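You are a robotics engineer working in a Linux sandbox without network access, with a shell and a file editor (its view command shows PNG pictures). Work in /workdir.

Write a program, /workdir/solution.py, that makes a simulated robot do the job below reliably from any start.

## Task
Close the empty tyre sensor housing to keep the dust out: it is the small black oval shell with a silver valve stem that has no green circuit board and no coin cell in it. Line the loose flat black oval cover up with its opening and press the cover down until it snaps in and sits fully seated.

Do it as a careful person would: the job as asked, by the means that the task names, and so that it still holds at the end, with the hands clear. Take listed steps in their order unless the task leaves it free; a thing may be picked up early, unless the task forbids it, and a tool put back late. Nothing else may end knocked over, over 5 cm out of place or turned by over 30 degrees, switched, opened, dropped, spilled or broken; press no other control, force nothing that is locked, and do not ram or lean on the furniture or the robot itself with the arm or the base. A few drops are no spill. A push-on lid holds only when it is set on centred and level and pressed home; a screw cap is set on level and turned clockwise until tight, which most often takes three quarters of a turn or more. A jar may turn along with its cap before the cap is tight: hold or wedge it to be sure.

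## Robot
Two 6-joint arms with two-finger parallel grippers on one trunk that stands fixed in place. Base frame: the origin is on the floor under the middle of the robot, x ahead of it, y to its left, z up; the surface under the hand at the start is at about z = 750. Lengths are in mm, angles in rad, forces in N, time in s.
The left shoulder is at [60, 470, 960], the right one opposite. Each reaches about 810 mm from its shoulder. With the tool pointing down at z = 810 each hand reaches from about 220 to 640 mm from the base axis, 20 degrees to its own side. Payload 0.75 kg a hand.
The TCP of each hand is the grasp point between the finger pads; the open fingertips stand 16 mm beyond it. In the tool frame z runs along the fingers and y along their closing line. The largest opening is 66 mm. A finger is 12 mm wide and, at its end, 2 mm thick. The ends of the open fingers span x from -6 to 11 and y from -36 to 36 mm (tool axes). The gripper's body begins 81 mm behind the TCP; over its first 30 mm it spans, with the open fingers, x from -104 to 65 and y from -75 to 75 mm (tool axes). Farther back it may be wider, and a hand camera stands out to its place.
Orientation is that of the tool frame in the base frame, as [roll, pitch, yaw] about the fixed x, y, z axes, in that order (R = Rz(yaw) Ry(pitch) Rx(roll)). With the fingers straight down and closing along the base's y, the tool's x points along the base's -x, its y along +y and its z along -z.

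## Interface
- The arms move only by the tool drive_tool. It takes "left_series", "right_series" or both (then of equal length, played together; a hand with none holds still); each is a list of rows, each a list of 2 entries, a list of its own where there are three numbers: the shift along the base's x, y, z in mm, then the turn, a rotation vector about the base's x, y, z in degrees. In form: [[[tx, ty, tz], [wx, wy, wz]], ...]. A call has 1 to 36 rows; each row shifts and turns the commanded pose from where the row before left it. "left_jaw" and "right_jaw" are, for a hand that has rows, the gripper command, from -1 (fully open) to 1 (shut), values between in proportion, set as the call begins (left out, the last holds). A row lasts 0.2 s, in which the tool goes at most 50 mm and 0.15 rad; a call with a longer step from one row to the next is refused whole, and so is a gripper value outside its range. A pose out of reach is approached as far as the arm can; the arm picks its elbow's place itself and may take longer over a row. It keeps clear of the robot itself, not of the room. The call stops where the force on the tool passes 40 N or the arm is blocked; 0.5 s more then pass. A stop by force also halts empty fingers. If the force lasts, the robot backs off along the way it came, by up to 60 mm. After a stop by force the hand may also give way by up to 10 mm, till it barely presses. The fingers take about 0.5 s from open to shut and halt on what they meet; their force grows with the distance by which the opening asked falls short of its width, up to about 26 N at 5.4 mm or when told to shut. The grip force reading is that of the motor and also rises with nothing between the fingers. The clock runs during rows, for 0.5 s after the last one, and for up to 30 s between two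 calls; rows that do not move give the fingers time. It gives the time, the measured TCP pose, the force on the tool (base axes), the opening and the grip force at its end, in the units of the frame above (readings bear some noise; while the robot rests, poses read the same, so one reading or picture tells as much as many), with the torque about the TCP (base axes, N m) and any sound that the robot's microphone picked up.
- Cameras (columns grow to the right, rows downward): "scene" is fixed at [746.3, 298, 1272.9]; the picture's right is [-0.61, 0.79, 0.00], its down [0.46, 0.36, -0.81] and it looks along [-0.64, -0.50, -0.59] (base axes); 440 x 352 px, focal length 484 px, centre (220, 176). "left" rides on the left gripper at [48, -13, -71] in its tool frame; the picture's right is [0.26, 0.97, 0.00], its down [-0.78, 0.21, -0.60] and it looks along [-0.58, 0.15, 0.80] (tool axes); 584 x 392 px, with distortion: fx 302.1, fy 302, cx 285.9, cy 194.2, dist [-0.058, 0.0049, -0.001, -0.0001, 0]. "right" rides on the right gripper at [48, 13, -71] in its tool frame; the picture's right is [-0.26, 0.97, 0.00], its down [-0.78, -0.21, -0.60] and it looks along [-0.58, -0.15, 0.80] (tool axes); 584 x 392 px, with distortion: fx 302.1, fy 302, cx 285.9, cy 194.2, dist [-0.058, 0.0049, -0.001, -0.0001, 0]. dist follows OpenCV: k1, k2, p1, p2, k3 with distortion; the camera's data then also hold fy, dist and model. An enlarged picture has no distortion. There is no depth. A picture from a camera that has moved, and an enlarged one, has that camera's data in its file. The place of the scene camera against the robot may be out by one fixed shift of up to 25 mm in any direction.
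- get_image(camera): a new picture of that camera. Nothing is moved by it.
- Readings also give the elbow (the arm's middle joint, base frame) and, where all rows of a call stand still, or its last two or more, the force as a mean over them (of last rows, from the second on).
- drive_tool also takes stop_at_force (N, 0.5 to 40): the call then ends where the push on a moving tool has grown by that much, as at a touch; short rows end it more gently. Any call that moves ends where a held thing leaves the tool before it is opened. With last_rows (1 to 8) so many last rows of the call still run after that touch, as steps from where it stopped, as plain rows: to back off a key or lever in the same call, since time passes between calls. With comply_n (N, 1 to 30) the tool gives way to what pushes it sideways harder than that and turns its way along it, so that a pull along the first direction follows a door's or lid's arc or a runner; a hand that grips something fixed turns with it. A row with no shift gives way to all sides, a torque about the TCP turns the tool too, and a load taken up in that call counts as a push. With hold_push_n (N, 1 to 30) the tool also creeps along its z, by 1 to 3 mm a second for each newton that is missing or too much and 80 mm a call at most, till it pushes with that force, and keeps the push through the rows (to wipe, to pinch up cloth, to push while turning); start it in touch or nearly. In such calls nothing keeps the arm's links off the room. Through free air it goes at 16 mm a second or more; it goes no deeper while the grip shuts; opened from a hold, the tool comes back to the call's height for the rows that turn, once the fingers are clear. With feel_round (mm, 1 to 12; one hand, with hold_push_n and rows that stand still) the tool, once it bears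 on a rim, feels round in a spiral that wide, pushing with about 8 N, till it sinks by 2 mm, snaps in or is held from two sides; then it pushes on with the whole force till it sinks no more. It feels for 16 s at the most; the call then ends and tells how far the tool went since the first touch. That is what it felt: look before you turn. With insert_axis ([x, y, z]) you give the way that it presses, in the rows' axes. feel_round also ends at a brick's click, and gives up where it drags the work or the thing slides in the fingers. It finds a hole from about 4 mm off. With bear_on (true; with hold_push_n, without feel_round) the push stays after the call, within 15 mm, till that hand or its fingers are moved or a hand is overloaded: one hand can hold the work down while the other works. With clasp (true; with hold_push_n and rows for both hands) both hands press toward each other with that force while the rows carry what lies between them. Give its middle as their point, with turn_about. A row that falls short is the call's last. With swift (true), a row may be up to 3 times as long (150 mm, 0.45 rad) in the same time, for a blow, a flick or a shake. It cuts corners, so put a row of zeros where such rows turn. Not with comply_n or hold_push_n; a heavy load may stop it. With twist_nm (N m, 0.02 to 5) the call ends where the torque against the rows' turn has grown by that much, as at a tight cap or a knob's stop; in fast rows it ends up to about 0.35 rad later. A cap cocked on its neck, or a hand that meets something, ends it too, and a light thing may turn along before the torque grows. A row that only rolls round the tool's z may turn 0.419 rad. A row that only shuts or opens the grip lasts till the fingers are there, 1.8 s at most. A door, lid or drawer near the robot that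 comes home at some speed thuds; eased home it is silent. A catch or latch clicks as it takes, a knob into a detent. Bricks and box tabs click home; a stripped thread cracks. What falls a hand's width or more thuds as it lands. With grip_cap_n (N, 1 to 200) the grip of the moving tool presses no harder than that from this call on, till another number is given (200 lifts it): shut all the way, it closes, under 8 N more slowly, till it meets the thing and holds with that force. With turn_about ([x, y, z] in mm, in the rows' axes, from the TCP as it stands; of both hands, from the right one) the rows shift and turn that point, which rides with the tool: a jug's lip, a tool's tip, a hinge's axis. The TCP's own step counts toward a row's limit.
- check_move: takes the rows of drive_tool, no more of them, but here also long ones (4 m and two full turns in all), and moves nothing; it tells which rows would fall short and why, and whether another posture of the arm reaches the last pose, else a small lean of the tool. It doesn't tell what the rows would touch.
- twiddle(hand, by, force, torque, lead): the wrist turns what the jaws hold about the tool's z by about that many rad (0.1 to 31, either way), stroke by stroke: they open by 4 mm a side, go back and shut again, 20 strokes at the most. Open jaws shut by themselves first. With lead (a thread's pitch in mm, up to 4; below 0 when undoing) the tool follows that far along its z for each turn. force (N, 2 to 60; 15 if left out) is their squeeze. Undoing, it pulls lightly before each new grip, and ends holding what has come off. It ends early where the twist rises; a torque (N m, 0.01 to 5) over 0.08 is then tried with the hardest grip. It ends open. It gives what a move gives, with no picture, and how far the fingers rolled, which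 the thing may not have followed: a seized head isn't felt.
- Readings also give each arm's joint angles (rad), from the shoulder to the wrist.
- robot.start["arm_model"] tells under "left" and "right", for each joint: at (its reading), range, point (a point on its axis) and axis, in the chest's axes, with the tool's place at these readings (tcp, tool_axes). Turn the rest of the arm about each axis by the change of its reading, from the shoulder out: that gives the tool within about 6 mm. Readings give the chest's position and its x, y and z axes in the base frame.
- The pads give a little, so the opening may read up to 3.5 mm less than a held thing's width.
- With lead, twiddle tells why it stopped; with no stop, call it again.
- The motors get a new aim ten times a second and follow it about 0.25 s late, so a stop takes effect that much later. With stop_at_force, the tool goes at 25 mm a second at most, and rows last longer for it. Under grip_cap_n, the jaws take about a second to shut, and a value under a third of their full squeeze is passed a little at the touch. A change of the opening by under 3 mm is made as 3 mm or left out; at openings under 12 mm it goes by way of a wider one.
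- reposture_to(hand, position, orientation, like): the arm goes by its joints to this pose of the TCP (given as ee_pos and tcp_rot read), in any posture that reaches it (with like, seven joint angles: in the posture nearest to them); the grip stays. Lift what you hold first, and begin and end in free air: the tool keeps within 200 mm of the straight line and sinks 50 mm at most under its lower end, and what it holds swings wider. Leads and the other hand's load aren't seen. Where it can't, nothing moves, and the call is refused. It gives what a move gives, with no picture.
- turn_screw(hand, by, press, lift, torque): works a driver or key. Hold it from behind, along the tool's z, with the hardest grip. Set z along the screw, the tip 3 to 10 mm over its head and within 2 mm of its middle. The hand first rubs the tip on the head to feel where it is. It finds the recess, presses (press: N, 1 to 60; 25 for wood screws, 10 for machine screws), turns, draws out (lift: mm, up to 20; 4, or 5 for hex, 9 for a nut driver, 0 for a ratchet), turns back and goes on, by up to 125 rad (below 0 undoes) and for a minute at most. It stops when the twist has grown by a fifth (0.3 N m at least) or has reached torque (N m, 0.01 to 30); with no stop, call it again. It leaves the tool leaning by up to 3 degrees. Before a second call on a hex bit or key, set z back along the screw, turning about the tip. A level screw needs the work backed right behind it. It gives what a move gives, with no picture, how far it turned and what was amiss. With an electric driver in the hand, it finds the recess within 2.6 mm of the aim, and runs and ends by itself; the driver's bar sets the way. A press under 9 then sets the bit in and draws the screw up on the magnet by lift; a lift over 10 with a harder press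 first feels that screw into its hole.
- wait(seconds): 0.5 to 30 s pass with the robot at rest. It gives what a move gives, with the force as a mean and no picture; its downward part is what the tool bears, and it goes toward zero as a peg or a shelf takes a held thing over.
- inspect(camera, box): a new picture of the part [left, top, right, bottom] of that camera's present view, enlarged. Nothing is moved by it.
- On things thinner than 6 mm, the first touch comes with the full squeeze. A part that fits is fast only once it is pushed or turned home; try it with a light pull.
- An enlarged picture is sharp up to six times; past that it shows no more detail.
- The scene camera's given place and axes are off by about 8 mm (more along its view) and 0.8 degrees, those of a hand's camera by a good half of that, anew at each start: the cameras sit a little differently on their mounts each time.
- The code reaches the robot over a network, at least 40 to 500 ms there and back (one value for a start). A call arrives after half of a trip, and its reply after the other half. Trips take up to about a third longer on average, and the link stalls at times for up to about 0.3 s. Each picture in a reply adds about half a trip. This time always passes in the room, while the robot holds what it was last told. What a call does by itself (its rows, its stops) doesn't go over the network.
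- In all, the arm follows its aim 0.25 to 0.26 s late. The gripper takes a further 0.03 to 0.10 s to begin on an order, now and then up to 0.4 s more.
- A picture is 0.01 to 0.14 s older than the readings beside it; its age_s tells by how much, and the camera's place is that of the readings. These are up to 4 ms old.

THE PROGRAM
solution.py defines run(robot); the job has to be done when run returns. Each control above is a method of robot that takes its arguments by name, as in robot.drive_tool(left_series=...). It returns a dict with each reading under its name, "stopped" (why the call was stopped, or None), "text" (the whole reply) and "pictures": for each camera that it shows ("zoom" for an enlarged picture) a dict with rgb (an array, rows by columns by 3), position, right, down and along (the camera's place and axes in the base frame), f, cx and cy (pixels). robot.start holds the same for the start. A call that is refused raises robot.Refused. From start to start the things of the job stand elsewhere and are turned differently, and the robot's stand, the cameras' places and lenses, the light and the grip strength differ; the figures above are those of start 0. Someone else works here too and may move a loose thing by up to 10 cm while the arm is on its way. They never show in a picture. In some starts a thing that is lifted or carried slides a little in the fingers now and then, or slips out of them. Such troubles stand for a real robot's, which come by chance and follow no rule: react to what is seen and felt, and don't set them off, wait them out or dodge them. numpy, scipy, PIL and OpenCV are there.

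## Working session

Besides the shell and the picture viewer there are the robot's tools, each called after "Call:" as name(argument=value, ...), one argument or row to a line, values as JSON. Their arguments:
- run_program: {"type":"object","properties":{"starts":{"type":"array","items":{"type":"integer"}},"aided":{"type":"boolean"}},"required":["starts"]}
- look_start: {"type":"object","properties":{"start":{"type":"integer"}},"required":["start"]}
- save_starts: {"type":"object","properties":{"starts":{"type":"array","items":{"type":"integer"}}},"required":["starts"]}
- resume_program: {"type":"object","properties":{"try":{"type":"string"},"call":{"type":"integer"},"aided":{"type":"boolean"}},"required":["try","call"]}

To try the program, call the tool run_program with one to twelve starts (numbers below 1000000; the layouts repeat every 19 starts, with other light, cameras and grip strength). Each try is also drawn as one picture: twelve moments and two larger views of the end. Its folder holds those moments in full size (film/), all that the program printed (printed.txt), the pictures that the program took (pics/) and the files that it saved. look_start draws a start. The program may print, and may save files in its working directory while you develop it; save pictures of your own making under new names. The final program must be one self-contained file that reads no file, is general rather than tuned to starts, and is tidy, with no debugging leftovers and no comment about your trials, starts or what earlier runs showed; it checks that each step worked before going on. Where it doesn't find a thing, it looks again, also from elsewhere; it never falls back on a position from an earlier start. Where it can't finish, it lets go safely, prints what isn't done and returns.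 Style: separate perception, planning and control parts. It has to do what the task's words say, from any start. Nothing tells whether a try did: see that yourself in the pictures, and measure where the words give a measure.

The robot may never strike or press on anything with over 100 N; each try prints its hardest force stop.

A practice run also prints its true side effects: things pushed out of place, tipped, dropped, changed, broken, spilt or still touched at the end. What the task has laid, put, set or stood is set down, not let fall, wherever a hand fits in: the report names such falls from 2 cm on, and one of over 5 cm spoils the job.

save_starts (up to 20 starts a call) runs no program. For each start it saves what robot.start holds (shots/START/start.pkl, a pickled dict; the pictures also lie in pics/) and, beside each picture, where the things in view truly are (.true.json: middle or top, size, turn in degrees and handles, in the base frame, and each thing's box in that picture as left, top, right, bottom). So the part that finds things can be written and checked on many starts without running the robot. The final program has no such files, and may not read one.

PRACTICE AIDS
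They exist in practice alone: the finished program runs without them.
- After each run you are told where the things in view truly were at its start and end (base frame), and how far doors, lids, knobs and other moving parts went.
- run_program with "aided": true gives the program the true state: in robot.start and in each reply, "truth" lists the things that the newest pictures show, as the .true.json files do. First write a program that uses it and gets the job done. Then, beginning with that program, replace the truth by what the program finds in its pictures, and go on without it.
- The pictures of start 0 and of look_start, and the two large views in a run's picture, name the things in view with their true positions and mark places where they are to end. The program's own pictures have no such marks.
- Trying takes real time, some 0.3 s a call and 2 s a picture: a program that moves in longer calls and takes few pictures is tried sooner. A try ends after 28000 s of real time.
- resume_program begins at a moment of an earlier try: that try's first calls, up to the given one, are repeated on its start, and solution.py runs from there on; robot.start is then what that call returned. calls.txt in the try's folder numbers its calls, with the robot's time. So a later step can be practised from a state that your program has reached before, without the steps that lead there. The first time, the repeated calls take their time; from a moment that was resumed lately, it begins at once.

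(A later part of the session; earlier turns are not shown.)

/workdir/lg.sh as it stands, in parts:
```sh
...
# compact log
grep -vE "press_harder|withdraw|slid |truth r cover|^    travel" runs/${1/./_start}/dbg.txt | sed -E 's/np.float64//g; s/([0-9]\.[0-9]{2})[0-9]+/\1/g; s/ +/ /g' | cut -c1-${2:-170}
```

Call:
run_program(
  starts=[0,1,3,4,5,6,8,9,10,14,16,18],
  aided=true,
)

```text
start 0: the program ran to its end; ended at 571 s after 560 calls; force stops 0; side effects: none; picture: runs/051_start0/film.png
truly, at the start (base frame, mm): empty sensor housing middle [390.0, -135.0, 763.0], turned 67.0 degrees; valve nut middle [380.0, -127.0, 764.0], turned to 0.0 degrees (shut 0.0, open 720.0); sensor cover middle [450.0, 100.0, 751.0], turned -90.0 degrees; spares box lid middle [670.0, 176.0, 898.0], turned to -0.0 degrees (shut 0.0, open 150.0); old coin cell middle [650.0, -156.0, 753.0], turned -77.0 degrees; sensor board middle [656.0, -180.0, 753.0], turned -77.0 degrees; spares box middle [672.0, 185.0, 825.0], turned -21.0 degrees; zip bag flap middle [676.0, -56.0, 752.0], turned to -0.0 degrees (shut 0.0, open 120.0); zip bag middle [687.0, -70.0, 753.0], turned -90.0 degrees; new coin cell middle [699.0, -84.0, 753.0], turned 28.0 degrees; zip bag flap middle [716.0, -157.0, 752.0], turned to -0.0 degrees (shut 0.0, open 120.0)
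truly, at the end (base frame, mm): empty sensor housing middle [390.0, -133.0, 763.0], turned 66.0 degrees; valve nut middle [380.0, -124.0, 764.0], turned to 0.0 degrees (shut 0.0, open 720.0); sensor cover middle [407.0, -140.0, 761.0], turned -114.0 degrees; bare sensor board middle [572.0, -547.0, 753.0], turned -95.0 degrees; tester button middle [600.0, -593.0, 774.0], slid to -0.0 (shut 0.0, open 2.0)
truly, parts that move: valve nut turns from 0 (shut) to 720 (open) degrees: 0 at the start, 0 to 0 on the way, 0 at the end; spares box lid turns from 0 (shut) to 150 (open) degrees: -0 at the start, -0 to -0 on the way, -0 at the end; zip bag flap turns from 0 (shut) to 120 (open) degrees: -0 at the start, -0 to -0 on the way, -0 at the end; zip bag flap turns from 0 (shut) to 120 (open) degrees: -0 at the start, -0 to -0 on the way, -0 at the end; zip bag flap turns from 0 (shut) to 120 (open) degrees: -0 at the start, -0 to -0 on the way, -0 at the end; lamp switch slides from 0 (shut) to 12 (open) mm: 12 at the start, 12 to 12 on the way, 12 at the end; tester button slides from 0 (shut) to 2 (open) mm: -0 at the start, -0 to -0 on the way, -0 at the end; valve nut turns from 0 (shut) to 720 (open) degrees: 0 at the start, 0 to 0 on the way, 0 at the end
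Setback: DROPPED.
Setback: the cover lies too near the housing.
Setback: the cover lies too near the housing.

start 1: the program ran to its end; ended at 245 s after 207 calls; force stops 0; side effects: none; picture: runs/051_start1/film.png
truly, at the start (base frame, mm): empty sensor housing middle [283.0, -98.0, 763.0], turned 52.0 degrees; valve nut middle [275.0, -88.0, 764.0], turned to 0.0 degrees (shut 0.0, open 720.0); spares box lid middle [620.0, 226.0, 898.0], turned to -0.0 degrees (shut 0.0, open 150.0); sensor cover middle [400.0, 150.0, 751.0], turned -90.0 degrees; spares box middle [622.0, 234.0, 825.0], turned -21.0 degrees; old coin cell middle [600.0, -106.0, 753.0], turned -77.0 degrees; sensor board middle [606.0, -131.0, 753.0], turned -77.0 degrees; zip bag flap middle [626.0, -6.0, 752.0], turned to -0.0 degrees (shut 0.0, open 120.0); zip bag middle [637.0, -20.0, 753.0], turned -90.0 degrees; new coin cell middle [649.0, -35.0, 753.0], turned 28.0 degrees; nail brush middle [490.0, 480.0, 767.0], turned -115.0 degrees; thread spool middle [664.0, 218.0, 774.0], turned -90.0 degrees; zip bag flap middle [666.0, -107.0, 752.0], turned to -0.0 degrees (shut 0.0, open 120.0); zip bag middle [675.0, -121.0, 753.0], turned -90.0 degrees; new coin cell middle [684.0, -87.0, 755.0], turned -66.0 degrees; new coin cell middle [688.0, -134.0, 753.0], turned -132.0 degrees
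truly, at the end (base frame, mm): empty sensor housing middle [283.0, -98.0, 763.0], turned 52.0 degrees; lamp switch middle [283.0, 636.0, 786.0], slid to 12.0 (shut 0.0, open 12.0); nail brush middle [490.0, 480.0, 767.0], turned -115.0 degrees; sensor cover middle [299.0, -110.0, 761.0], turned -128.0 degrees; valve nut middle [275.0, -87.0, 764.0], turned to -0.0 degrees (shut 0.0, open 720.0); bare sensor board middle [522.0, -497.0, 753.0], turned -95.0 degrees; tester button middle [550.0, -543.0, 774.0], slid to -0.0 (shut 0.0, open 2.0); spares box lid middle [620.0, 226.0, 898.0], turned to -0.0 degrees (shut 0.0, open 150.0); spares box middle [622.0, 234.0, 825.0], turned -21.0 degrees; cell tester middle [600.0, -535.0, 764.0], turned -90.0 degrees; sponge middle [565.0, 620.0, 766.0]
truly, parts that move: valve nut turns from 0 (shut) to 720 (open) degrees: 0 at the start, 0 to 0 on the way, -0 at the end; spares box lid turns from 0 (shut) to 150 (open) degrees: -0 at the start, -0 to -0 on the way, -0 at the end; zip bag flap turns from 0 (shut) to 120 (open) degrees: -0 at the start, -0 to -0 on the way, -0 at the end; zip bag flap turns from 0 (shut) to 120 (open) degrees: -0 at the start, -0 to -0 on the way, -0 at the end; lamp switch slides from 0 (shut) to 12 (open) mm: 12 at the start, 12 to 12 on the way, 12 at the end; tester button slides from 0 (shut) to 2 (open) mm: -0 at the start, -0 to -0 on the way, -0 at the end; valve nut turns from 0 (shut) to 720 (open) degrees: 0 at the start, 0 to 0 on the way, 0 at the end; zip bag flap turns from 0 (shut) to 120 (open) degrees: -0 at the start, -0 to -0 on the way, -0 at the end
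Setback: DROPPED.

start 3: the program ran to its end; ended at 280 s after 222 calls; force stops 0; side effects: none; picture: runs/051_start3/film.png
truly, at the start (base frame, mm): empty sensor housing middle [376.0, -116.0, 763.0], turned 152.0 degrees; sensor cover middle [400.0, 100.0, 751.0], turned -90.0 degrees; spares box lid middle [620.0, 176.0, 898.0], turned to -0.0 degrees (shut 0.0, open 150.0); valve nut middle [367.0, -126.0, 764.0], turned to 0.0 degrees (shut 0.0, open 720.0); spares box middle [622.0, 184.0, 825.0], turned -21.0 degrees; thread spool middle [664.0, 168.0, 774.0], turned -90.0 degrees; nail brush middle [490.0, 430.0, 767.0], turned -115.0 degrees; old coin cell middle [600.0, -156.0, 753.0], turned -77.0 degrees; zip bag flap middle [626.0, -56.0, 752.0], turned to -0.0 degrees (shut 0.0, open 120.0); sensor board middle [606.0, -181.0, 753.0], turned -77.0 degrees; zip bag middle [637.0, -70.0, 753.0], turned -90.0 degrees; old coin cell middle [696.0, -13.0, 755.0], turned -83.0 degrees; new coin cell middle [649.0, -85.0, 753.0], turned 28.0 degrees; open tyre sensor middle [716.0, -24.0, 763.0], turned -83.0 degrees; sensor board middle [699.0, -38.0, 755.0], turned -83.0 degrees; zip bag flap middle [666.0, -157.0, 752.0], turned to -0.0 degrees (shut 0.0, open 120.0)
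truly, at the end (base frame, mm): empty sensor housing middle [377.0, -115.0, 763.0], turned 153.0 degrees; nail brush middle [490.0, 430.0, 767.0], turned -115.0 degrees; valve nut middle [368.0, -125.0, 764.0], turned to 0.0 degrees (shut 0.0, open 720.0); sensor cover middle [386.0, -98.0, 761.0], turned 153.0 degrees; bare sensor board middle [522.0, -547.0, 753.0], turned -95.0 degrees; sponge middle [565.0, 570.0, 766.0]; spares box lid middle [620.0, 176.0, 898.0], turned to -0.0 degrees (shut 0.0, open 150.0); cell tester middle [600.0, -585.0, 764.0], turned -90.0 degrees; spares box middle [622.0, 184.0, 825.0], turned -21.0 degrees
truly, parts that move: spares box lid turns from 0 (shut) to 150 (open) degrees: -0 at the start, -0 to -0 on the way, -0 at the end; valve nut turns from 0 (shut) to 720 (open) degrees: 0 at the start, 0 to 0 on the way, 0 at the end; zip bag flap turns from 0 (shut) to 120 (open) degrees: -0 at the start, -0 to -0 on the way, -0 at the end; zip bag flap turns from 0 (shut) to 120 (open) degrees: -0 at the start, -0 to -0 on the way, -0 at the end; lamp switch slides from 0 (shut) to 12 (open) mm: 12 at the start, 12 to 12 on the way, 12 at the end; tester button slides from 0 (shut) to 2 (open) mm: -0 at the start, -0 to -0 on the way, -0 at the end; zip bag flap turns from 0 (shut) to 120 (open) degrees: -0 at the start, -0 to -0 on the way, -0 at the end; valve nut turns from 0 (shut) to 720 (open) degrees: 0 at the start, 0 to 0 on the way, 0 at the end
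Setback: the left arm stopped in row 5 (left hand): the held thing left the tool; the commanded pose is now the measured one.
Setback: DROPPED.

start 4: the program ran to its end; ended at 217 s after 187 calls; force stops 0; side effects: none; picture: runs/051_start4/film.png
truly, at the start (base frame, mm): empty sensor housing middle [381.0, -95.0, 763.0], turned -102.0 degrees; sensor cover middle [400.0, 100.0, 751.0], turned -90.0 degrees; spares box lid middle [620.0, 176.0, 898.0], turned to -0.0 degrees (shut 0.0, open 150.0); spares box middle [622.0, 184.0, 825.0], turned -21.0 degrees; valve nut middle [393.0, -101.0, 764.0], turned to 0.0 degrees (shut 0.0, open 720.0); old coin cell middle [600.0, -156.0, 753.0], turned -77.0 degrees; zip bag flap middle [626.0, -56.0, 752.0], turned to -0.0 degrees (shut 0.0, open 120.0); sensor board middle [606.0, -181.0, 753.0], turned -77.0 degrees; zip bag middle [637.0, -70.0, 753.0], turned -90.0 degrees; old coin cell middle [696.0, -13.0, 755.0], turned -83.0 degrees; new coin cell middle [649.0, -85.0, 753.0], turned 28.0 degrees; open tyre sensor middle [716.0, -24.0, 763.0], turned -83.0 degrees; sensor board middle [699.0, -38.0, 755.0], turned -83.0 degrees
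truly, at the end (base frame, mm): empty sensor housing middle [380.0, -95.0, 763.0], turned -102.0 degrees; nail brush middle [490.0, 430.0, 767.0], turned -115.0 degrees; sensor cover middle [362.0, -91.0, 761.0], turned -102.0 degrees; valve nut middle [392.0, -101.0, 764.0], turned to 0.0 degrees (shut 0.0, open 720.0); bare sensor board middle [522.0, -547.0, 753.0], turned -95.0 degrees; sponge middle [565.0, 570.0, 766.0]; spares box lid middle [620.0, 176.0, 898.0], turned to -0.0 degrees (shut 0.0, open 150.0); marker pen middle [490.0, 680.0, 759.0], turned -15.0 degrees; spares box middle [622.0, 184.0, 825.0], turned -21.0 degrees
truly, parts that move: spares box lid turns from 0 (shut) to 150 (open) degrees: -0 at the start, -0 to -0 on the way, -0 at the end; valve nut turns from 0 (shut) to 720 (open) degrees: 0 at the start, 0 to 0 on the way, 0 at the end; zip bag flap turns from 0 (shut) to 120 (open) degrees: -0 at the start, -0 to -0 on the way, -0 at the end; lamp switch slides from 0 (shut) to 12 (open) mm: 12 at the start, 12 to 12 on the way, 12 at the end; tester button slides from 0 (shut) to 2 (open) mm: -0 at the start, -0 to -0 on the way, -0 at the end; valve nut turns from 0 (shut) to 720 (open) degrees: 0 at the start, 0 to 0 on the way, 0 at the end; valve nut turns from 0 (shut) to 720 (open) degrees: 0 at the start, 0 to 0 on the way, 0 at the end; zip bag flap turns from 0 (shut) to 120 (open) degrees: -0 at the start, -0 to -0 on the way, -0 at the end
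Setback: the right arm stopped in row 4 (right hand): the held thing left the tool; the commanded pose is now the measured one.

start 5: the program ran to its end; ended at 771 s after 783 calls; force stops 0; side effects: cover on the floor; picture: runs/051_start5/film.png
truly, at the start (base frame, mm): empty sensor housing middle [326.0, 21.0, 763.0], turned 22.0 degrees; valve nut middle [324.0, 34.0, 764.0], turned to 0.0 degrees (shut 0.0, open 720.0); sensor cover middle [450.0, 100.0, 751.0], turned -90.0 degrees; nail brush middle [540.0, 430.0, 767.0], turned -115.0 degrees; spares box lid middle [670.0, 176.0, 898.0], turned to -0.0 degrees (shut 0.0, open 150.0); spares box middle [672.0, 184.0, 825.0], turned -21.0 degrees; old coin cell middle [650.0, -156.0, 753.0], turned -77.0 degrees; sensor board middle [656.0, -181.0, 753.0], turned -77.0 degrees; zip bag flap middle [676.0, -56.0, 752.0], turned to -0.0 degrees (shut 0.0, open 120.0); zip bag middle [687.0, -70.0, 753.0], turned -90.0 degrees; sponge middle [615.0, 570.0, 766.0]; new coin cell middle [699.0, -85.0, 753.0], turned 28.0 degrees
truly, at the end (base frame, mm): empty sensor housing middle [326.0, 20.0, 763.0], turned 23.0 degrees; lamp switch middle [333.0, 586.0, 786.0], slid to 12.0 (shut 0.0, open 12.0); nail brush middle [540.0, 430.0, 767.0], turned -115.0 degrees; valve nut middle [324.0, 34.0, 764.0], turned to 0.0 degrees (shut 0.0, open 720.0); bare sensor board middle [572.0, -547.0, 753.0], turned -95.0 degrees; tester button middle [600.0, -593.0, 774.0], slid to -0.0 (shut 0.0, open 2.0)
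truly, parts that move: valve nut turns from 0 (shut) to 720 (open) degrees: 0 at the start, 0 to 0 on the way, 0 at the end; spares box lid turns from 0 (shut) to 150 (open) degrees: -0 at the start, -0 to -0 on the way, -0 at the end; zip bag flap turns from 0 (shut) to 120 (open) degrees: -0 at the start, -0 to -0 on the way, -0 at the end; lamp switch slides from 0 (shut) to 12 (open) mm: 12 at the start, 12 to 12 on the way, 12 at the end; tester button slides from 0 (shut) to 2 (open) mm: -0 at the start, -0 to -0 on the way, -0 at the end; valve nut turns from 0 (shut) to 720 (open) degrees: 0 at the start, 0 to 0 on the way, 0 at the end; valve nut turns from 0 (shut) to 720 (open) degrees: 0 at the start, 0 to 0 on the way, 0 at the end; zip bag flap turns from 0 (shut) to 120 (open) degrees: -0 at the start, -0 to -0 on the way, -0 at the end
Setback: DROPPED.
Setback: the cover was not found.
Setback: the cover was not found.
Setback: the cover was not found.
Setback: the cover was not found.
Setback: the cover was not found.
Setback: the cover was not found.
Setback: the cover was not found.
Setback: the cover was not found.
Setback: the cover was not found.
Setback: the cover was not found.
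Setback: the cover was not found.
Not done: the cover has not snapped into the housing.

start 6: the program ran to its end; ended at 428 s after 326 calls; force stops 0; side effects: none; picture: runs/051_start6/film.png
truly, at the start (base frame, mm): empty sensor housing middle [364.0, -33.0, 763.0], turned 93.0 degrees; valve nut middle [351.0, -31.0, 764.0], turned to 0.0 degrees (shut 0.0, open 720.0); sensor cover middle [400.0, 150.0, 751.0], turned -90.0 degrees; spares box lid middle [620.0, 226.0, 898.0], turned to -0.0 degrees (shut 0.0, open 150.0); spares box middle [622.0, 234.0, 825.0], turned -21.0 degrees; old coin cell middle [600.0, -106.0, 753.0], turned -77.0 degrees; sensor board middle [606.0, -131.0, 753.0], turned -77.0 degrees; zip bag flap middle [626.0, -6.0, 752.0], turned to -0.0 degrees (shut 0.0, open 120.0); zip bag middle [637.0, -20.0, 753.0], turned -90.0 degrees; new coin cell middle [649.0, -35.0, 753.0], turned 28.0 degrees; thread spool middle [664.0, 218.0, 774.0], turned -90.0 degrees; nail brush middle [490.0, 480.0, 767.0], turned -115.0 degrees; zip bag flap middle [666.0, -107.0, 752.0], turned to -0.0 degrees (shut 0.0, open 120.0); new coin cell middle [684.0, -87.0, 755.0], turned -66.0 degrees; zip bag middle [675.0, -121.0, 753.0], turned -90.0 degrees; zip bag middle [699.0, -73.0, 755.0], turned -90.0 degrees
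truly, at the end (base frame, mm): empty sensor housing middle [364.0, -33.0, 763.0], turned 94.0 degrees; bare sensor board middle [522.0, -497.0, 753.0], turned -95.0 degrees; tester button middle [550.0, -543.0, 774.0], slid to -0.0 (shut 0.0, open 2.0); spares box lid middle [620.0, 226.0, 898.0], turned to -0.0 degrees (shut 0.0, open 150.0); new coin cell middle [511.0, -602.0, 753.0], turned -50.0 degrees; valve nut middle [351.0, -31.0, 764.0], turned to -0.0 degrees (shut 0.0, open 720.0); spares box middle [622.0, 234.0, 825.0], turned -21.0 degrees; sensor cover middle [348.0, -10.0, 766.0], turned -97.0 degrees; cell tester middle [600.0, -535.0, 764.0], turned -90.0 degrees; reader switch middle [559.0, -630.0, 777.0], slid to 0.0 (shut 0.0, open 12.0)
truly, parts that move: valve nut turns from 0 (shut) to 720 (open) degrees: 0 at the start, 0 to 0 on the way, -0 at the end; spares box lid turns from 0 (shut) to 150 (open) degrees: -0 at the start, -0 to -0 on the way, -0 at the end; zip bag flap turns from 0 (shut) to 120 (open) degrees: -0 at the start, -0 to -0 on the way, -0 at the end; zip bag flap turns from 0 (shut) to 120 (open) degrees: -0 at the start, -0 to -0 on the way, -0 at the end; lamp switch slides from 0 (shut) to 12 (open) mm: 12 at the start, 12 to 12 on the way, 12 at the end; tester button slides from 0 (shut) to 2 (open) mm: -0 at the start, -0 to -0 on the way, -0 at the end; reader switch slides from 0 (shut) to 12 (open) mm: 0 at the start, 0 to 0 on the way, 0 at the end; valve nut turns from 0 (shut) to 720 (open) degrees: 0 at the start, 0 to 0 on the way, -0 at the end
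Setback: the cover lies too near the housing.
Setback: the right arm stopped in row 3 (right hand): the held thing left the tool; the commanded pose is now the measured one.
Setback: DROPPED.
Setback: the cover is not where it was.
Setback: the cover is not where it was.
Setback: the cover is not where it was.
Setback: the cover is not where it was.
Setback: the cover lies too near the housing.
Setback: the cover lies too near the housing.
Setback: the cover is not where it was.
Setback: the cover is not where it was.
Setback: the cover is not where it was.
Not done: the cover has not snapped into the housing.

start 8: the program ran to its end; ended at 872 s after 718 calls; force stops 0; side effects: none; picture: runs/051_start8/film.png
truly, at the start (base frame, mm): empty sensor housing middle [342.0, -159.0, 763.0], turned 59.0 degrees; sensor cover middle [400.0, 50.0, 751.0], turned -90.0 degrees; spares box lid middle [620.0, 126.0, 898.0], turned to -0.0 degrees (shut 0.0, open 150.0); spares box middle [622.0, 134.0, 825.0], turned -21.0 degrees; valve nut middle [332.0, -150.0, 764.0], turned to 0.0 degrees (shut 0.0, open 720.0); nail brush middle [490.0, 380.0, 767.0], turned -115.0 degrees; old coin cell middle [600.0, -206.0, 753.0], turned -77.0 degrees; sensor board middle [606.0, -231.0, 753.0], turned -77.0 degrees; zip bag flap middle [626.0, -106.0, 752.0], turned to -0.0 degrees (shut 0.0, open 120.0); zip bag middle [637.0, -120.0, 753.0], turned -90.0 degrees; old coin cell middle [696.0, -63.0, 755.0], turned -83.0 degrees; new coin cell middle [649.0, -135.0, 753.0], turned 28.0 degrees; open tyre sensor middle [716.0, -74.0, 763.0], turned -83.0 degrees; sensor board middle [699.0, -88.0, 755.0], turned -83.0 degrees; zip bag flap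 middle [666.0, -207.0, 752.0], turned to -0.0 degrees (shut 0.0, open 120.0); zip bag middle [675.0, -221.0, 753.0], turned -90.0 degrees
truly, at the end (base frame, mm): empty sensor housing middle [340.0, -157.0, 763.0], turned 61.0 degrees; lamp switch middle [283.0, 536.0, 786.0], slid to 12.0 (shut 0.0, open 12.0); nail brush middle [490.0, 380.0, 767.0], turned -115.0 degrees; sensor cover middle [357.0, -166.0, 761.0], turned -119.0 degrees; valve nut middle [330.0, -147.0, 764.0], turned to 0.0 degrees (shut 0.0, open 720.0); sponge middle [565.0, 520.0, 766.0]; marker pen middle [490.0, 630.0, 759.0], turned -15.0 degrees; bare sensor board middle [522.0, -597.0, 753.0], turned -95.0 degrees; sensor board middle [606.0, -231.0, 753.0], turned -77.0 degrees; old coin cell middle [600.0, -206.0, 753.0], turned -77.0 degrees; spares box lid middle [620.0, 126.0, 898.0], turned to -0.0 degrees (shut 0.0, open 150.0)
truly, parts that move: spares box lid turns from 0 (shut) to 150 (open) degrees: -0 at the start, -0 to -0 on the way, -0 at the end; valve nut turns from 0 (shut) to 720 (open) degrees: 0 at the start, 0 to 0 on the way, 0 at the end; zip bag flap turns from 0 (shut) to 120 (open) degrees: -0 at the start, -0 to -0 on the way, -0 at the end; zip bag flap turns from 0 (shut) to 120 (open) degrees: -0 at the start, -0 to -0 on the way, -0 at the end; lamp switch slides from 0 (shut) to 12 (open) mm: 12 at the start, 12 to 12 on the way, 12 at the end; zip bag flap turns from 0 (shut) to 120 (open) degrees: -0 at the start, -0 to -0 on the way, -0 at the end; tester button slides from 0 (shut) to 2 (open) mm: -0 at the start, -0 to -0 on the way, -0 at the end; valve nut turns from 0 (shut) to 720 (open) degrees: 0 at the start, 0 to 0 on the way, 0 at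 the end
Setback: DROPPED.
Setback: the cover lies too near the housing.
Setback: the cover lies too near the housing.
Setback: the cover lies too near the housing.

start 9: the program ran to its end; ended at 793 s after 772 calls; force stops 0; side effects: none; picture: runs/051_start9/film.png
truly, at the start (base frame, mm): empty sensor housing middle [376.0, -121.0, 763.0], turned -171.0 degrees; valve nut middle [375.0, -134.0, 764.0], turned to 0.0 degrees (shut 0.0, open 720.0); sensor cover middle [400.0, 150.0, 751.0], turned -90.0 degrees; spares box lid middle [620.0, 226.0, 898.0], turned to -0.0 degrees (shut 0.0, open 150.0); sensor board middle [606.0, -131.0, 753.0], turned -77.0 degrees; old coin cell middle [600.0, -106.0, 753.0], turned -77.0 degrees; spares box middle [622.0, 234.0, 825.0], turned -21.0 degrees; zip bag flap middle [666.0, -107.0, 752.0], turned to -0.0 degrees (shut 0.0, open 120.0); zip bag middle [675.0, -121.0, 753.0], turned -90.0 degrees; new coin cell middle [688.0, -134.0, 753.0], turned -132.0 degrees; new coin cell middle [684.0, -87.0, 755.0], turned -66.0 degrees; zip bag middle [699.0, -73.0, 755.0], turned -90.0 degrees; bare sensor board middle [522.0, -497.0, 753.0], turned -95.0 degrees; zip bag flap middle [710.0, -61.0, 755.0], turned to -0.0 degrees (shut 0.0, open 120.0); thread spool middle [664.0, 218.0, 774.0], turned -90.0 degrees; zip bag middle [730.0, -133.0, 753.0], turned -90.0 degrees
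truly, at the end (base frame, mm): empty sensor housing middle [372.0, -132.0, 763.0], turned -177.0 degrees; valve nut middle [370.0, -145.0, 764.0], turned to 0.0 degrees (shut 0.0, open 720.0); sensor cover middle [372.0, -113.0, 761.0], turned -178.0 degrees; bare sensor board middle [522.0, -497.0, 753.0], turned -95.0 degrees; tester button middle [550.0, -543.0, 774.0], slid to -0.0 (shut 0.0, open 2.0); new coin cell middle [511.0, -602.0, 753.0], turned -50.0 degrees; spares box lid middle [620.0, 226.0, 898.0], turned to -0.0 degrees (shut 0.0, open 150.0); spares box middle [622.0, 234.0, 825.0], turned -21.0 degrees; cell tester middle [600.0, -535.0, 764.0], turned -90.0 degrees
truly, parts that move: valve nut turns from 0 (shut) to 720 (open) degrees: 0 at the start, 0 to 0 on the way, 0 at the end; spares box lid turns from 0 (shut) to 150 (open) degrees: -0 at the start, -0 to -0 on the way, -0 at the end; zip bag flap turns from 0 (shut) to 120 (open) degrees: -0 at the start, -0 to -0 on the way, -0 at the end; zip bag flap turns from 0 (shut) to 120 (open) degrees: -0 at the start, -0 to -0 on the way, -0 at the end; lamp switch slides from 0 (shut) to 12 (open) mm: 12 at the start, 12 to 12 on the way, 12 at the end; tester button slides from 0 (shut) to 2 (open) mm: -0 at the start, -0 to -0 on the way, -0 at the end; zip bag flap turns from 0 (shut) to 120 (open) degrees: -0 at the start, -0 to -0 on the way, -0 at the end; valve nut turns from 0 (shut) to 720 (open) degrees: 0 at the start, 0 to 0 on the way, 0 at the end
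Setback: DROPPED.
Setback: the cover is not where it was.
Setback: the cover lies askew on the housing.
Setback: the right arm stopped in row 2 (right hand): the held thing left the tool; the commanded pose is now the measured one.
Setback: the cover lies askew on the housing.

start 10: the program ran to its end; ended at 780 s after 682 calls; force stops 0; side effects: housing empty tipped; cover on the floor; housing empty was pushed out of place; housing empty was dropped, not set down; cover was dropped, not set down; picture: runs/051_start10/film.png
truly, at the start (base frame, mm): empty sensor housing middle [334.0, 29.0, 763.0], turned -104.0 degrees; valve nut middle [345.0, 23.0, 764.0], turned to 0.0 degrees (shut 0.0, open 720.0); sensor cover middle [400.0, 100.0, 751.0], turned -90.0 degrees; spares box lid middle [620.0, 176.0, 898.0], turned to -0.0 degrees (shut 0.0, open 150.0); nail brush middle [490.0, 430.0, 767.0], turned -115.0 degrees; spares box middle [622.0, 184.0, 825.0], turned -21.0 degrees; thread spool middle [629.0, 203.0, 774.0], turned -90.0 degrees; old coin cell middle [600.0, -156.0, 753.0], turned -77.0 degrees; zip bag flap middle [626.0, -56.0, 752.0], turned to -0.0 degrees (shut 0.0, open 120.0); sensor board middle [606.0, -181.0, 753.0], turned -77.0 degrees; zip bag middle [637.0, -70.0, 753.0], turned -90.0 degrees; new coin cell middle [649.0, -85.0, 753.0], turned 28.0 degrees; sponge middle [565.0, 570.0, 766.0]; zip bag flap middle [666.0, -157.0, 752.0], turned to -0.0 degrees (shut 0.0, open 120.0); old coin cell middle [696.0, -13.0, 755.0], turned -83.0 degrees; new coin cell middle [684.0, -137.0, 755.0], turned -66.0 degrees
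truly, at the end (base frame, mm): empty sensor housing middle [310.0, 288.0, 6.0], turned 37.0 degrees; lamp switch middle [283.0, 586.0, 786.0], slid to 12.0 (shut 0.0, open 12.0); nail brush middle [490.0, 430.0, 767.0], turned -115.0 degrees; bare sensor board middle [522.0, -547.0, 753.0], turned -95.0 degrees; tester button middle [550.0, -593.0, 774.0], slid to -0.0 (shut 0.0, open 2.0); sponge middle [565.0, 570.0, 766.0]; spares box lid middle [620.0, 176.0, 898.0], turned to -0.0 degrees (shut 0.0, open 150.0); marker pen middle [490.0, 680.0, 759.0], turned -15.0 degrees; spares box middle [622.0, 184.0, 825.0], turned -21.0 degrees; cell tester middle [600.0, -585.0, 764.0], turned -90.0 degrees
truly, parts that move: valve nut turns from 0 (shut) to 720 (open) degrees: 0 at the start, 0 to 6 on the way, 0 at the end; spares box lid turns from 0 (shut) to 150 (open) degrees: -0 at the start, -0 to -0 on the way, -0 at the end; zip bag flap turns from 0 (shut) to 120 (open) degrees: -0 at the start, -0 to -0 on the way, -0 at the end; zip bag flap turns from 0 (shut) to 120 (open) degrees: -0 at the start, -0 to -0 on the way, -0 at the end; lamp switch slides from 0 (shut) to 12 (open) mm: 12 at the start, 12 to 12 on the way, 12 at the end; tester button slides from 0 (shut) to 2 (open) mm: -0 at the start, -0 to -0 on the way, -0 at the end; zip bag flap turns from 0 (shut) to 120 (open) degrees: -0 at the start, -0 to -0 on the way, -0 at the end; valve nut turns from 0 (shut) to 720 (open) degrees: 0 at the start, 0 to 0 on the way, -0 at the end
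Setback: DROPPED.
Setback: the fingers missed the cover at the housing.
Setback: the housing was not found.
Setback: the housing was not found.
Setback: the housing was not found.
Setback: the housing was not found.
Setback: the housing was not found.
Setback: the housing was not found.
Setback: the housing was not found.
Setback: the housing was not found.
Setback: the housing was not found.
Setback: the housing was not found.
Not done: the cover has not snapped into the housing.

start 14: the program ran to its end; ended at 219 s after 182 calls; force stops 0; side effects: none; picture: runs/051_start14/film.png
truly, at the start (base frame, mm): empty sensor housing middle [423.0, -122.0, 763.0], turned -167.0 degrees; valve nut middle [423.0, -135.0, 764.0], turned to 0.0 degrees (shut 0.0, open 720.0); sensor cover middle [400.0, 100.0, 751.0], turned -90.0 degrees; spares box lid middle [620.0, 176.0, 898.0], turned to -0.0 degrees (shut 0.0, open 150.0); old coin cell middle [600.0, -156.0, 753.0], turned -77.0 degrees; sensor board middle [606.0, -180.0, 753.0], turned -77.0 degrees; spares box middle [622.0, 185.0, 825.0], turned -21.0 degrees; zip bag flap middle [626.0, -56.0, 752.0], turned to -0.0 degrees (shut 0.0, open 120.0); zip bag flap middle [666.0, -157.0, 752.0], turned to -0.0 degrees (shut 0.0, open 120.0); new coin cell middle [649.0, -84.0, 753.0], turned 28.0 degrees; zip bag middle [637.0, -70.0, 753.0], turned -90.0 degrees; zip bag middle [675.0, -171.0, 753.0], turned -90.0 degrees; nail brush middle [490.0, 430.0, 767.0], turned -115.0 degrees; new coin cell middle [684.0, -137.0, 755.0], turned -65.0 degrees; thread spool middle [664.0, 168.0, 774.0], turned -90.0 degrees; new coin cell middle [688.0, -184.0, 753.0], turned -132.0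 degrees
truly, at the end (base frame, mm): empty sensor housing middle [424.0, -121.0, 763.0], turned -167.0 degrees; nail brush middle [490.0, 430.0, 767.0], turned -115.0 degrees; valve nut middle [423.0, -135.0, 764.0], turned to 0.0 degrees (shut 0.0, open 720.0); sensor cover middle [419.0, -103.0, 761.0], turned -167.0 degrees; bare sensor board middle [522.0, -547.0, 753.0], turned -95.0 degrees; tester button middle [550.0, -593.0, 774.0], slid to -0.0 (shut 0.0, open 2.0); sponge middle [565.0, 570.0, 766.0]; spares box lid middle [620.0, 176.0, 898.0], turned to -0.0 degrees (shut 0.0, open 150.0); new coin cell middle [511.0, -652.0, 753.0], turned -50.0 degrees; spares box middle [622.0, 185.0, 825.0], turned -21.0 degrees
truly, parts that move: valve nut turns from 0 (shut) to 720 (open) degrees: 0 at the start, 0 to 0 on the way, 0 at the end; spares box lid turns from 0 (shut) to 150 (open) degrees: -0 at the start, -0 to -0 on the way, -0 at the end; zip bag flap turns from 0 (shut) to 120 (open) degrees: -0 at the start, -0 to -0 on the way, -0 at the end; zip bag flap turns from 0 (shut) to 120 (open) degrees: -0 at the start, -0 to -0 on the way, -0 at the end; zip bag flap turns from 0 (shut) to 120 (open) degrees: -0 at the start, -0 to -0 on the way, -0 at the end; lamp switch slides from 0 (shut) to 12 (open) mm: 12 at the start, 12 to 12 on the way, 12 at the end; tester button slides from 0 (shut) to 2 (open) mm: -0 at the start, -0 to -0 on the way, -0 at the end; zip bag flap turns from 0 (shut) to 120 (open) degrees: -0 at the start, -0 to -0 on the way, -0 at the end
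Setback: DROPPED.

start 16: the program ran to its end; ended at 221 s after 174 calls; force stops 0; side effects: none; picture: runs/051_start16/film.png
truly, at the start (base frame, mm): empty sensor housing middle [370.0, -152.0, 763.0], turned -121.0 degrees; valve nut middle [380.0, -161.0, 764.0], turned to 0.0 degrees (shut 0.0, open 720.0); sensor cover middle [400.0, 50.0, 751.0], turned -90.0 degrees; old coin cell middle [600.0, -206.0, 753.0], turned -77.0 degrees; sensor board middle [606.0, -230.0, 753.0], turned -77.0 degrees; spares box lid middle [620.0, 126.0, 898.0], turned to -0.0 degrees (shut 0.0, open 150.0); zip bag flap middle [666.0, -207.0, 752.0], turned to -0.0 degrees (shut 0.0, open 120.0); new coin cell middle [649.0, -134.0, 753.0], turned 28.0 degrees; zip bag middle [675.0, -221.0, 753.0], turned -90.0 degrees; spares box middle [622.0, 135.0, 825.0], turned -21.0 degrees; new coin cell middle [688.0, -234.0, 753.0], turned -132.0 degrees; new coin cell middle [684.0, -187.0, 755.0], turned -65.0 degrees; zip bag middle [699.0, -173.0, 755.0], turned -90.0 degrees; zip bag flap middle [710.0, -161.0, 755.0], turned to -0.0 degrees (shut 0.0, open 120.0); zip bag middle [730.0, -233.0, 753.0], turned -90.0 degrees; nail brush middle [490.0, 380.0, 767.0], turned -115.0 degrees
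truly, at the end (base frame, mm): empty sensor housing middle [371.0, -151.0, 763.0], turned -122.0 degrees; lamp switch middle [283.0, 536.0, 786.0], slid to 12.0 (shut 0.0, open 12.0); nail brush middle [490.0, 380.0, 767.0], turned -115.0 degrees; valve nut middle [381.0, -160.0, 764.0], turned to 0.0 degrees (shut 0.0, open 720.0); sensor cover middle [355.0, -140.0, 761.0], turned 58.0 degrees; sponge middle [565.0, 520.0, 766.0]; marker pen middle [490.0, 630.0, 759.0], turned -15.0 degrees; bare sensor board middle [522.0, -597.0, 753.0], turned -95.0 degrees
truly, parts that move: valve nut turns from 0 (shut) to 720 (open) degrees: 0 at the start, 0 to 0 on the way, 0 at the end; spares box lid turns from 0 (shut) to 150 (open) degrees: -0 at the start, -0 to -0 on the way, -0 at the end; zip bag flap turns from 0 (shut) to 120 (open) degrees: -0 at the start, -0 to -0 on the way, -0 at the end; zip bag flap turns from 0 (shut) to 120 (open) degrees: -0 at the start, -0 to -0 on the way, -0 at the end; lamp switch slides from 0 (shut) to 12 (open) mm: 12 at the start, 12 to 12 on the way, 12 at the end; tester button slides from 0 (shut) to 2 (open) mm: -0 at the start, -0 to -0 on the way, -0 at the end; valve nut turns from 0 (shut) to 720 (open) degrees: 0 at the start, 0 to 0 on the way, 0 at the end; valve nut turns from 0 (shut) to 720 (open) degrees: 0 at the start, 0 to 0 on the way, 0 at the end
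Setback: DROPPED.

start 18: the program ran to its end; ended at 303 s after 220 calls; force stops 0; side effects: none; picture: runs/051_start18/film.png
truly, at the start (base frame, mm): empty sensor housing middle [397.0, -160.0, 763.0], turned -141.0 degrees; valve nut middle [403.0, -172.0, 764.0], turned to 0.0 degrees (shut 0.0, open 720.0); sensor cover middle [400.0, 100.0, 751.0], turned -90.0 degrees; old coin cell middle [600.0, -156.0, 753.0], turned -77.0 degrees; sensor board middle [606.0, -181.0, 753.0], turned -77.0 degrees; spares box lid middle [620.0, 176.0, 898.0], turned to -0.0 degrees (shut 0.0, open 150.0); zip bag flap middle [666.0, -157.0, 752.0], turned to -0.0 degrees (shut 0.0, open 120.0); new coin cell middle [649.0, -85.0, 753.0], turned 28.0 degrees; zip bag middle [675.0, -171.0, 753.0], turned -90.0 degrees; new coin cell middle [684.0, -137.0, 755.0], turned -66.0 degrees; new coin cell middle [688.0, -184.0, 753.0], turned -132.0 degrees; spares box middle [622.0, 184.0, 825.0], turned -21.0 degrees; zip bag middle [699.0, -123.0, 755.0], turned -90.0 degrees; zip bag flap middle [710.0, -111.0, 755.0], turned to -0.0 degrees (shut 0.0, open 120.0)
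truly, at the end (base frame, mm): empty sensor housing middle [398.0, -161.0, 763.0], turned -139.0 degrees; nail brush middle [490.0, 430.0, 767.0], turned -115.0 degrees; valve nut middle [404.0, -173.0, 764.0], turned to 0.0 degrees (shut 0.0, open 720.0); sensor cover middle [386.0, -146.0, 761.0], turned -139.0 degrees; bare sensor board middle [522.0, -547.0, 753.0], turned -95.0 degrees; tester button middle [550.0, -593.0, 774.0], slid to -0.0 (shut 0.0, open 2.0); sponge middle [565.0, 570.0, 766.0]; spares box lid middle [620.0, 176.0, 898.0], turned to -0.0 degrees (shut 0.0, open 150.0); marker pen middle [490.0, 680.0, 759.0], turned -15.0 degrees; spares box middle [622.0, 184.0, 825.0], turned -21.0 degrees; cell tester middle [600.0, -585.0, 764.0], turned -90.0 degrees
truly, parts that move: valve nut turns from 0 (shut) to 720 (open) degrees: 0 at the start, 0 to 0 on the way, 0 at the end; spares box lid turns from 0 (shut) to 150 (open) degrees: -0 at the start, -0 to -0 on the way, -0 at the end; zip bag flap turns from 0 (shut) to 120 (open) degrees: -0 at the start, -0 to -0 on the way, -0 at the end; zip bag flap turns from 0 (shut) to 120 (open) degrees: -0 at the start, -0 to -0 on the way, -0 at the end; zip bag flap turns from 0 (shut) to 120 (open) degrees: -0 at the start, -0 to -0 on the way, -0 at the end; lamp switch slides from 0 (shut) to 12 (open) mm: 12 at the start, 12 to 12 on the way, 12 at the end; tester button slides from 0 (shut) to 2 (open) mm: -0 at the start, -0 to -0 on the way, -0 at the end; zip bag flap turns from 0 (shut) to 120 (open) degrees: -0 at the start, -0 to -0 on the way, -0 at the end
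Setback: DROPPED.
```

```bash
cd /workdir; f(){ sed -E 's/np.float64//g; s/([0-9]\.[0-9]{2})[0-9]+/\1/g; s/ +/ /g' | cut -c1-165; }; for s in 5 10; do echo == $s; sed -n '/DROPPED/,$p' runs/051_start$s/dbg.txt | grep -vE "scan<|no cover|press_harder|travel" | head -42 | f; done
```

```text
== 5
SETBACK DROPPED
 withdraw 792 [-0.08 0.8 2.49 0.01 -0.06 0. ]
[59] no resting cover
SETBACK the cover was not found
 withdraw 854 [ 1.39 -2.27 3.41 -0.2 0.05 0.11]
[108] no resting cover
SETBACK the cover was not found
 withdraw 850 [-1.05 -0.61 1.62 0.05 0.2 0.23]
[156] no resting cover
SETBACK the cover was not found
 withdraw 851 [-0.24 0.35 1.41 0.19 0.13 -0. ]
[203] no resting cover
SETBACK the cover was not found
 withdraw 850 [-0.54 0.84 1.6 0.5 0.13 0. ]
[248] no resting cover
SETBACK the cover was not found
 withdraw 854 [ 0.41 -1.98 3.27 -0.22 -0.39 0.17]
[294] no resting cover
SETBACK the cover was not found
 withdraw 855 [ 0.08 -0.26 3.8 0.16 0.06 0. ]
[341] no resting cover
SETBACK the cover was not found
 withdraw 853 [-0.52 -0.46 1.6 0.16 0.06 0.06]
[388] no resting cover
SETBACK the cover was not found
 withdraw 852 [-0.3 0.28 2.09 0.31 -0.01 0.06]
[437] no resting cover
SETBACK the cover was not found
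 withdraw 851 [ 0.19 0.03 1.5 0.11 0.04 -0. ]
[486] no resting cover
SETBACK the cover was not found
 withdraw 852 [ 0.1 -1.21 3.2 0. 0. 0.11]
[535] no resting cover
SETBACK the cover was not found
 withdraw 856 [0.19 0.81 4.29 0.42 0.03 0.11]
== 10
SETBACK DROPPED
 withdraw 793 [-0.1 0. 2.5 -0. -0. 0.06]
 truth r cover [322.0, 34.0, 763.0] -116.0 31 [750.0, 776.0]
[56] c110 l find_crowded<take_ cove mark rel [-59.74 -4.22 -88.31 -0.24 0.38 -10.39] abs [319.1 23.6 766.2] 72.0 [0. 0.]
[56] c110 l find_crowded<take_ hous 23/28 rel [-59.35 1.79 -89.48 2.66 3.66 0.65] abs [313.2 24.7 765. ] 83.1 [2.9 3.2]
[57] c112 l separate<take_stoc cove mark rel [ -0.45 5.12 -86.04 -17.1 20.99 -2.98] abs [312.2 26.2 762.6] 66.0 [-17.8 19.8]
 grip_place 17.80 [ -0.48 -6.01 1.15 0. 0. -11.14] -10.56
[58] c114 l take_off<separate< cove mark rel [-17.13 -6.18 -57.71 -0.71 10.53 3.24] abs [315.8 26.3 761.1] 69.0 [-0. 10.]
[59] c116 l take_off<separate< cove mark rel [-14.36 1.08 -28.74 0.08 -0.29 3.02] abs [316.5 28.8 766.2] 72.0 [0. 0.]
 settle 122 [ 0.16 0.65 -0.95 0.57 0.09 0.21]
 truth housing [334.0, 27.0, 763.0] -105.0 0 [750.0, 776.0]
 touch moved [ 1.72 -2.66 -12.14 -0.54 -0.37 -0.22] z 762.64 [-1.62, 3.03, 7.09]
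 touch moved [ 0. -0.1 0. 0. 0. 0. ] z 762.64 [-1.93, 3.51, 8.98]
 truth housing [338.0, 15.0, 763.0] -122.0 0 [750.0, 775.0]
 grip 0 -> 2.3 [-0.62 -0.66 -0.72]
 grip 0 -> 2.0 [-0.1 0. -0.1]
 truth housing [336.0, 21.0, 763.0] -116.0 1 [749.0, 776.0]
 grip 36 -> 22.1 [ 0.09 0.34 -0.39]
SETBACK the fingers missed the cover at the housing
 truth housing [334.0, 23.0, 787.0] -115.0 2 [773.0, 801.0]
 truth housing [334.0, 23.0, 788.0] -116.0 2 [774.0, 802.0]
 truth housing [334.0, 23.0, 789.0] -115.0 2 [775.0, 803.0]
 truth housing [334.0, 23.0, 791.0] -115.0 2 [777.0, 806.0]
 withdraw 791 [-2.72 2.09 29.44 0.69 0.81 -0.07]
 truth housing [335.0, 23.0, 862.0] -115.0 2 [848.0, 876.0]
 truth housing [199.0, 124.0, 452.0] 166.0 77 [403.0, 502.0]
 call 137 drive_tool ['heard: thud, thud'] None
 truth housing [216.0, 203.0, 48.0] -57.0 134 [14.0, 81.0]
 truth housing [312.0, 276.0, 18.0] 32.0 166 [-3.0, 38.0]
 truth housing [310.0, 288.0, 6.0] 37.0 166 [-15.0, 27.0]
[93] no resting cover
SETBACK the housing was not found
 withdraw 862 [ 0.49 -0.45 1.42 0.18 0.09 -0.11]
[129] no resting cover
SETBACK the housing was not found
 withdraw 857 [-1.4 0.74 2.15 0.5 0.34 0. ]
[163] no resting cover
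SETBACK the housing was not found
 withdraw 860 [-0.83 1.16 3.25 0.57 0.45 0.01]
[201] no resting cover
SETBACK the housing was not found
 withdraw 861 [ 0.81 -1. 3.2 -0. -0. -0.11]
```

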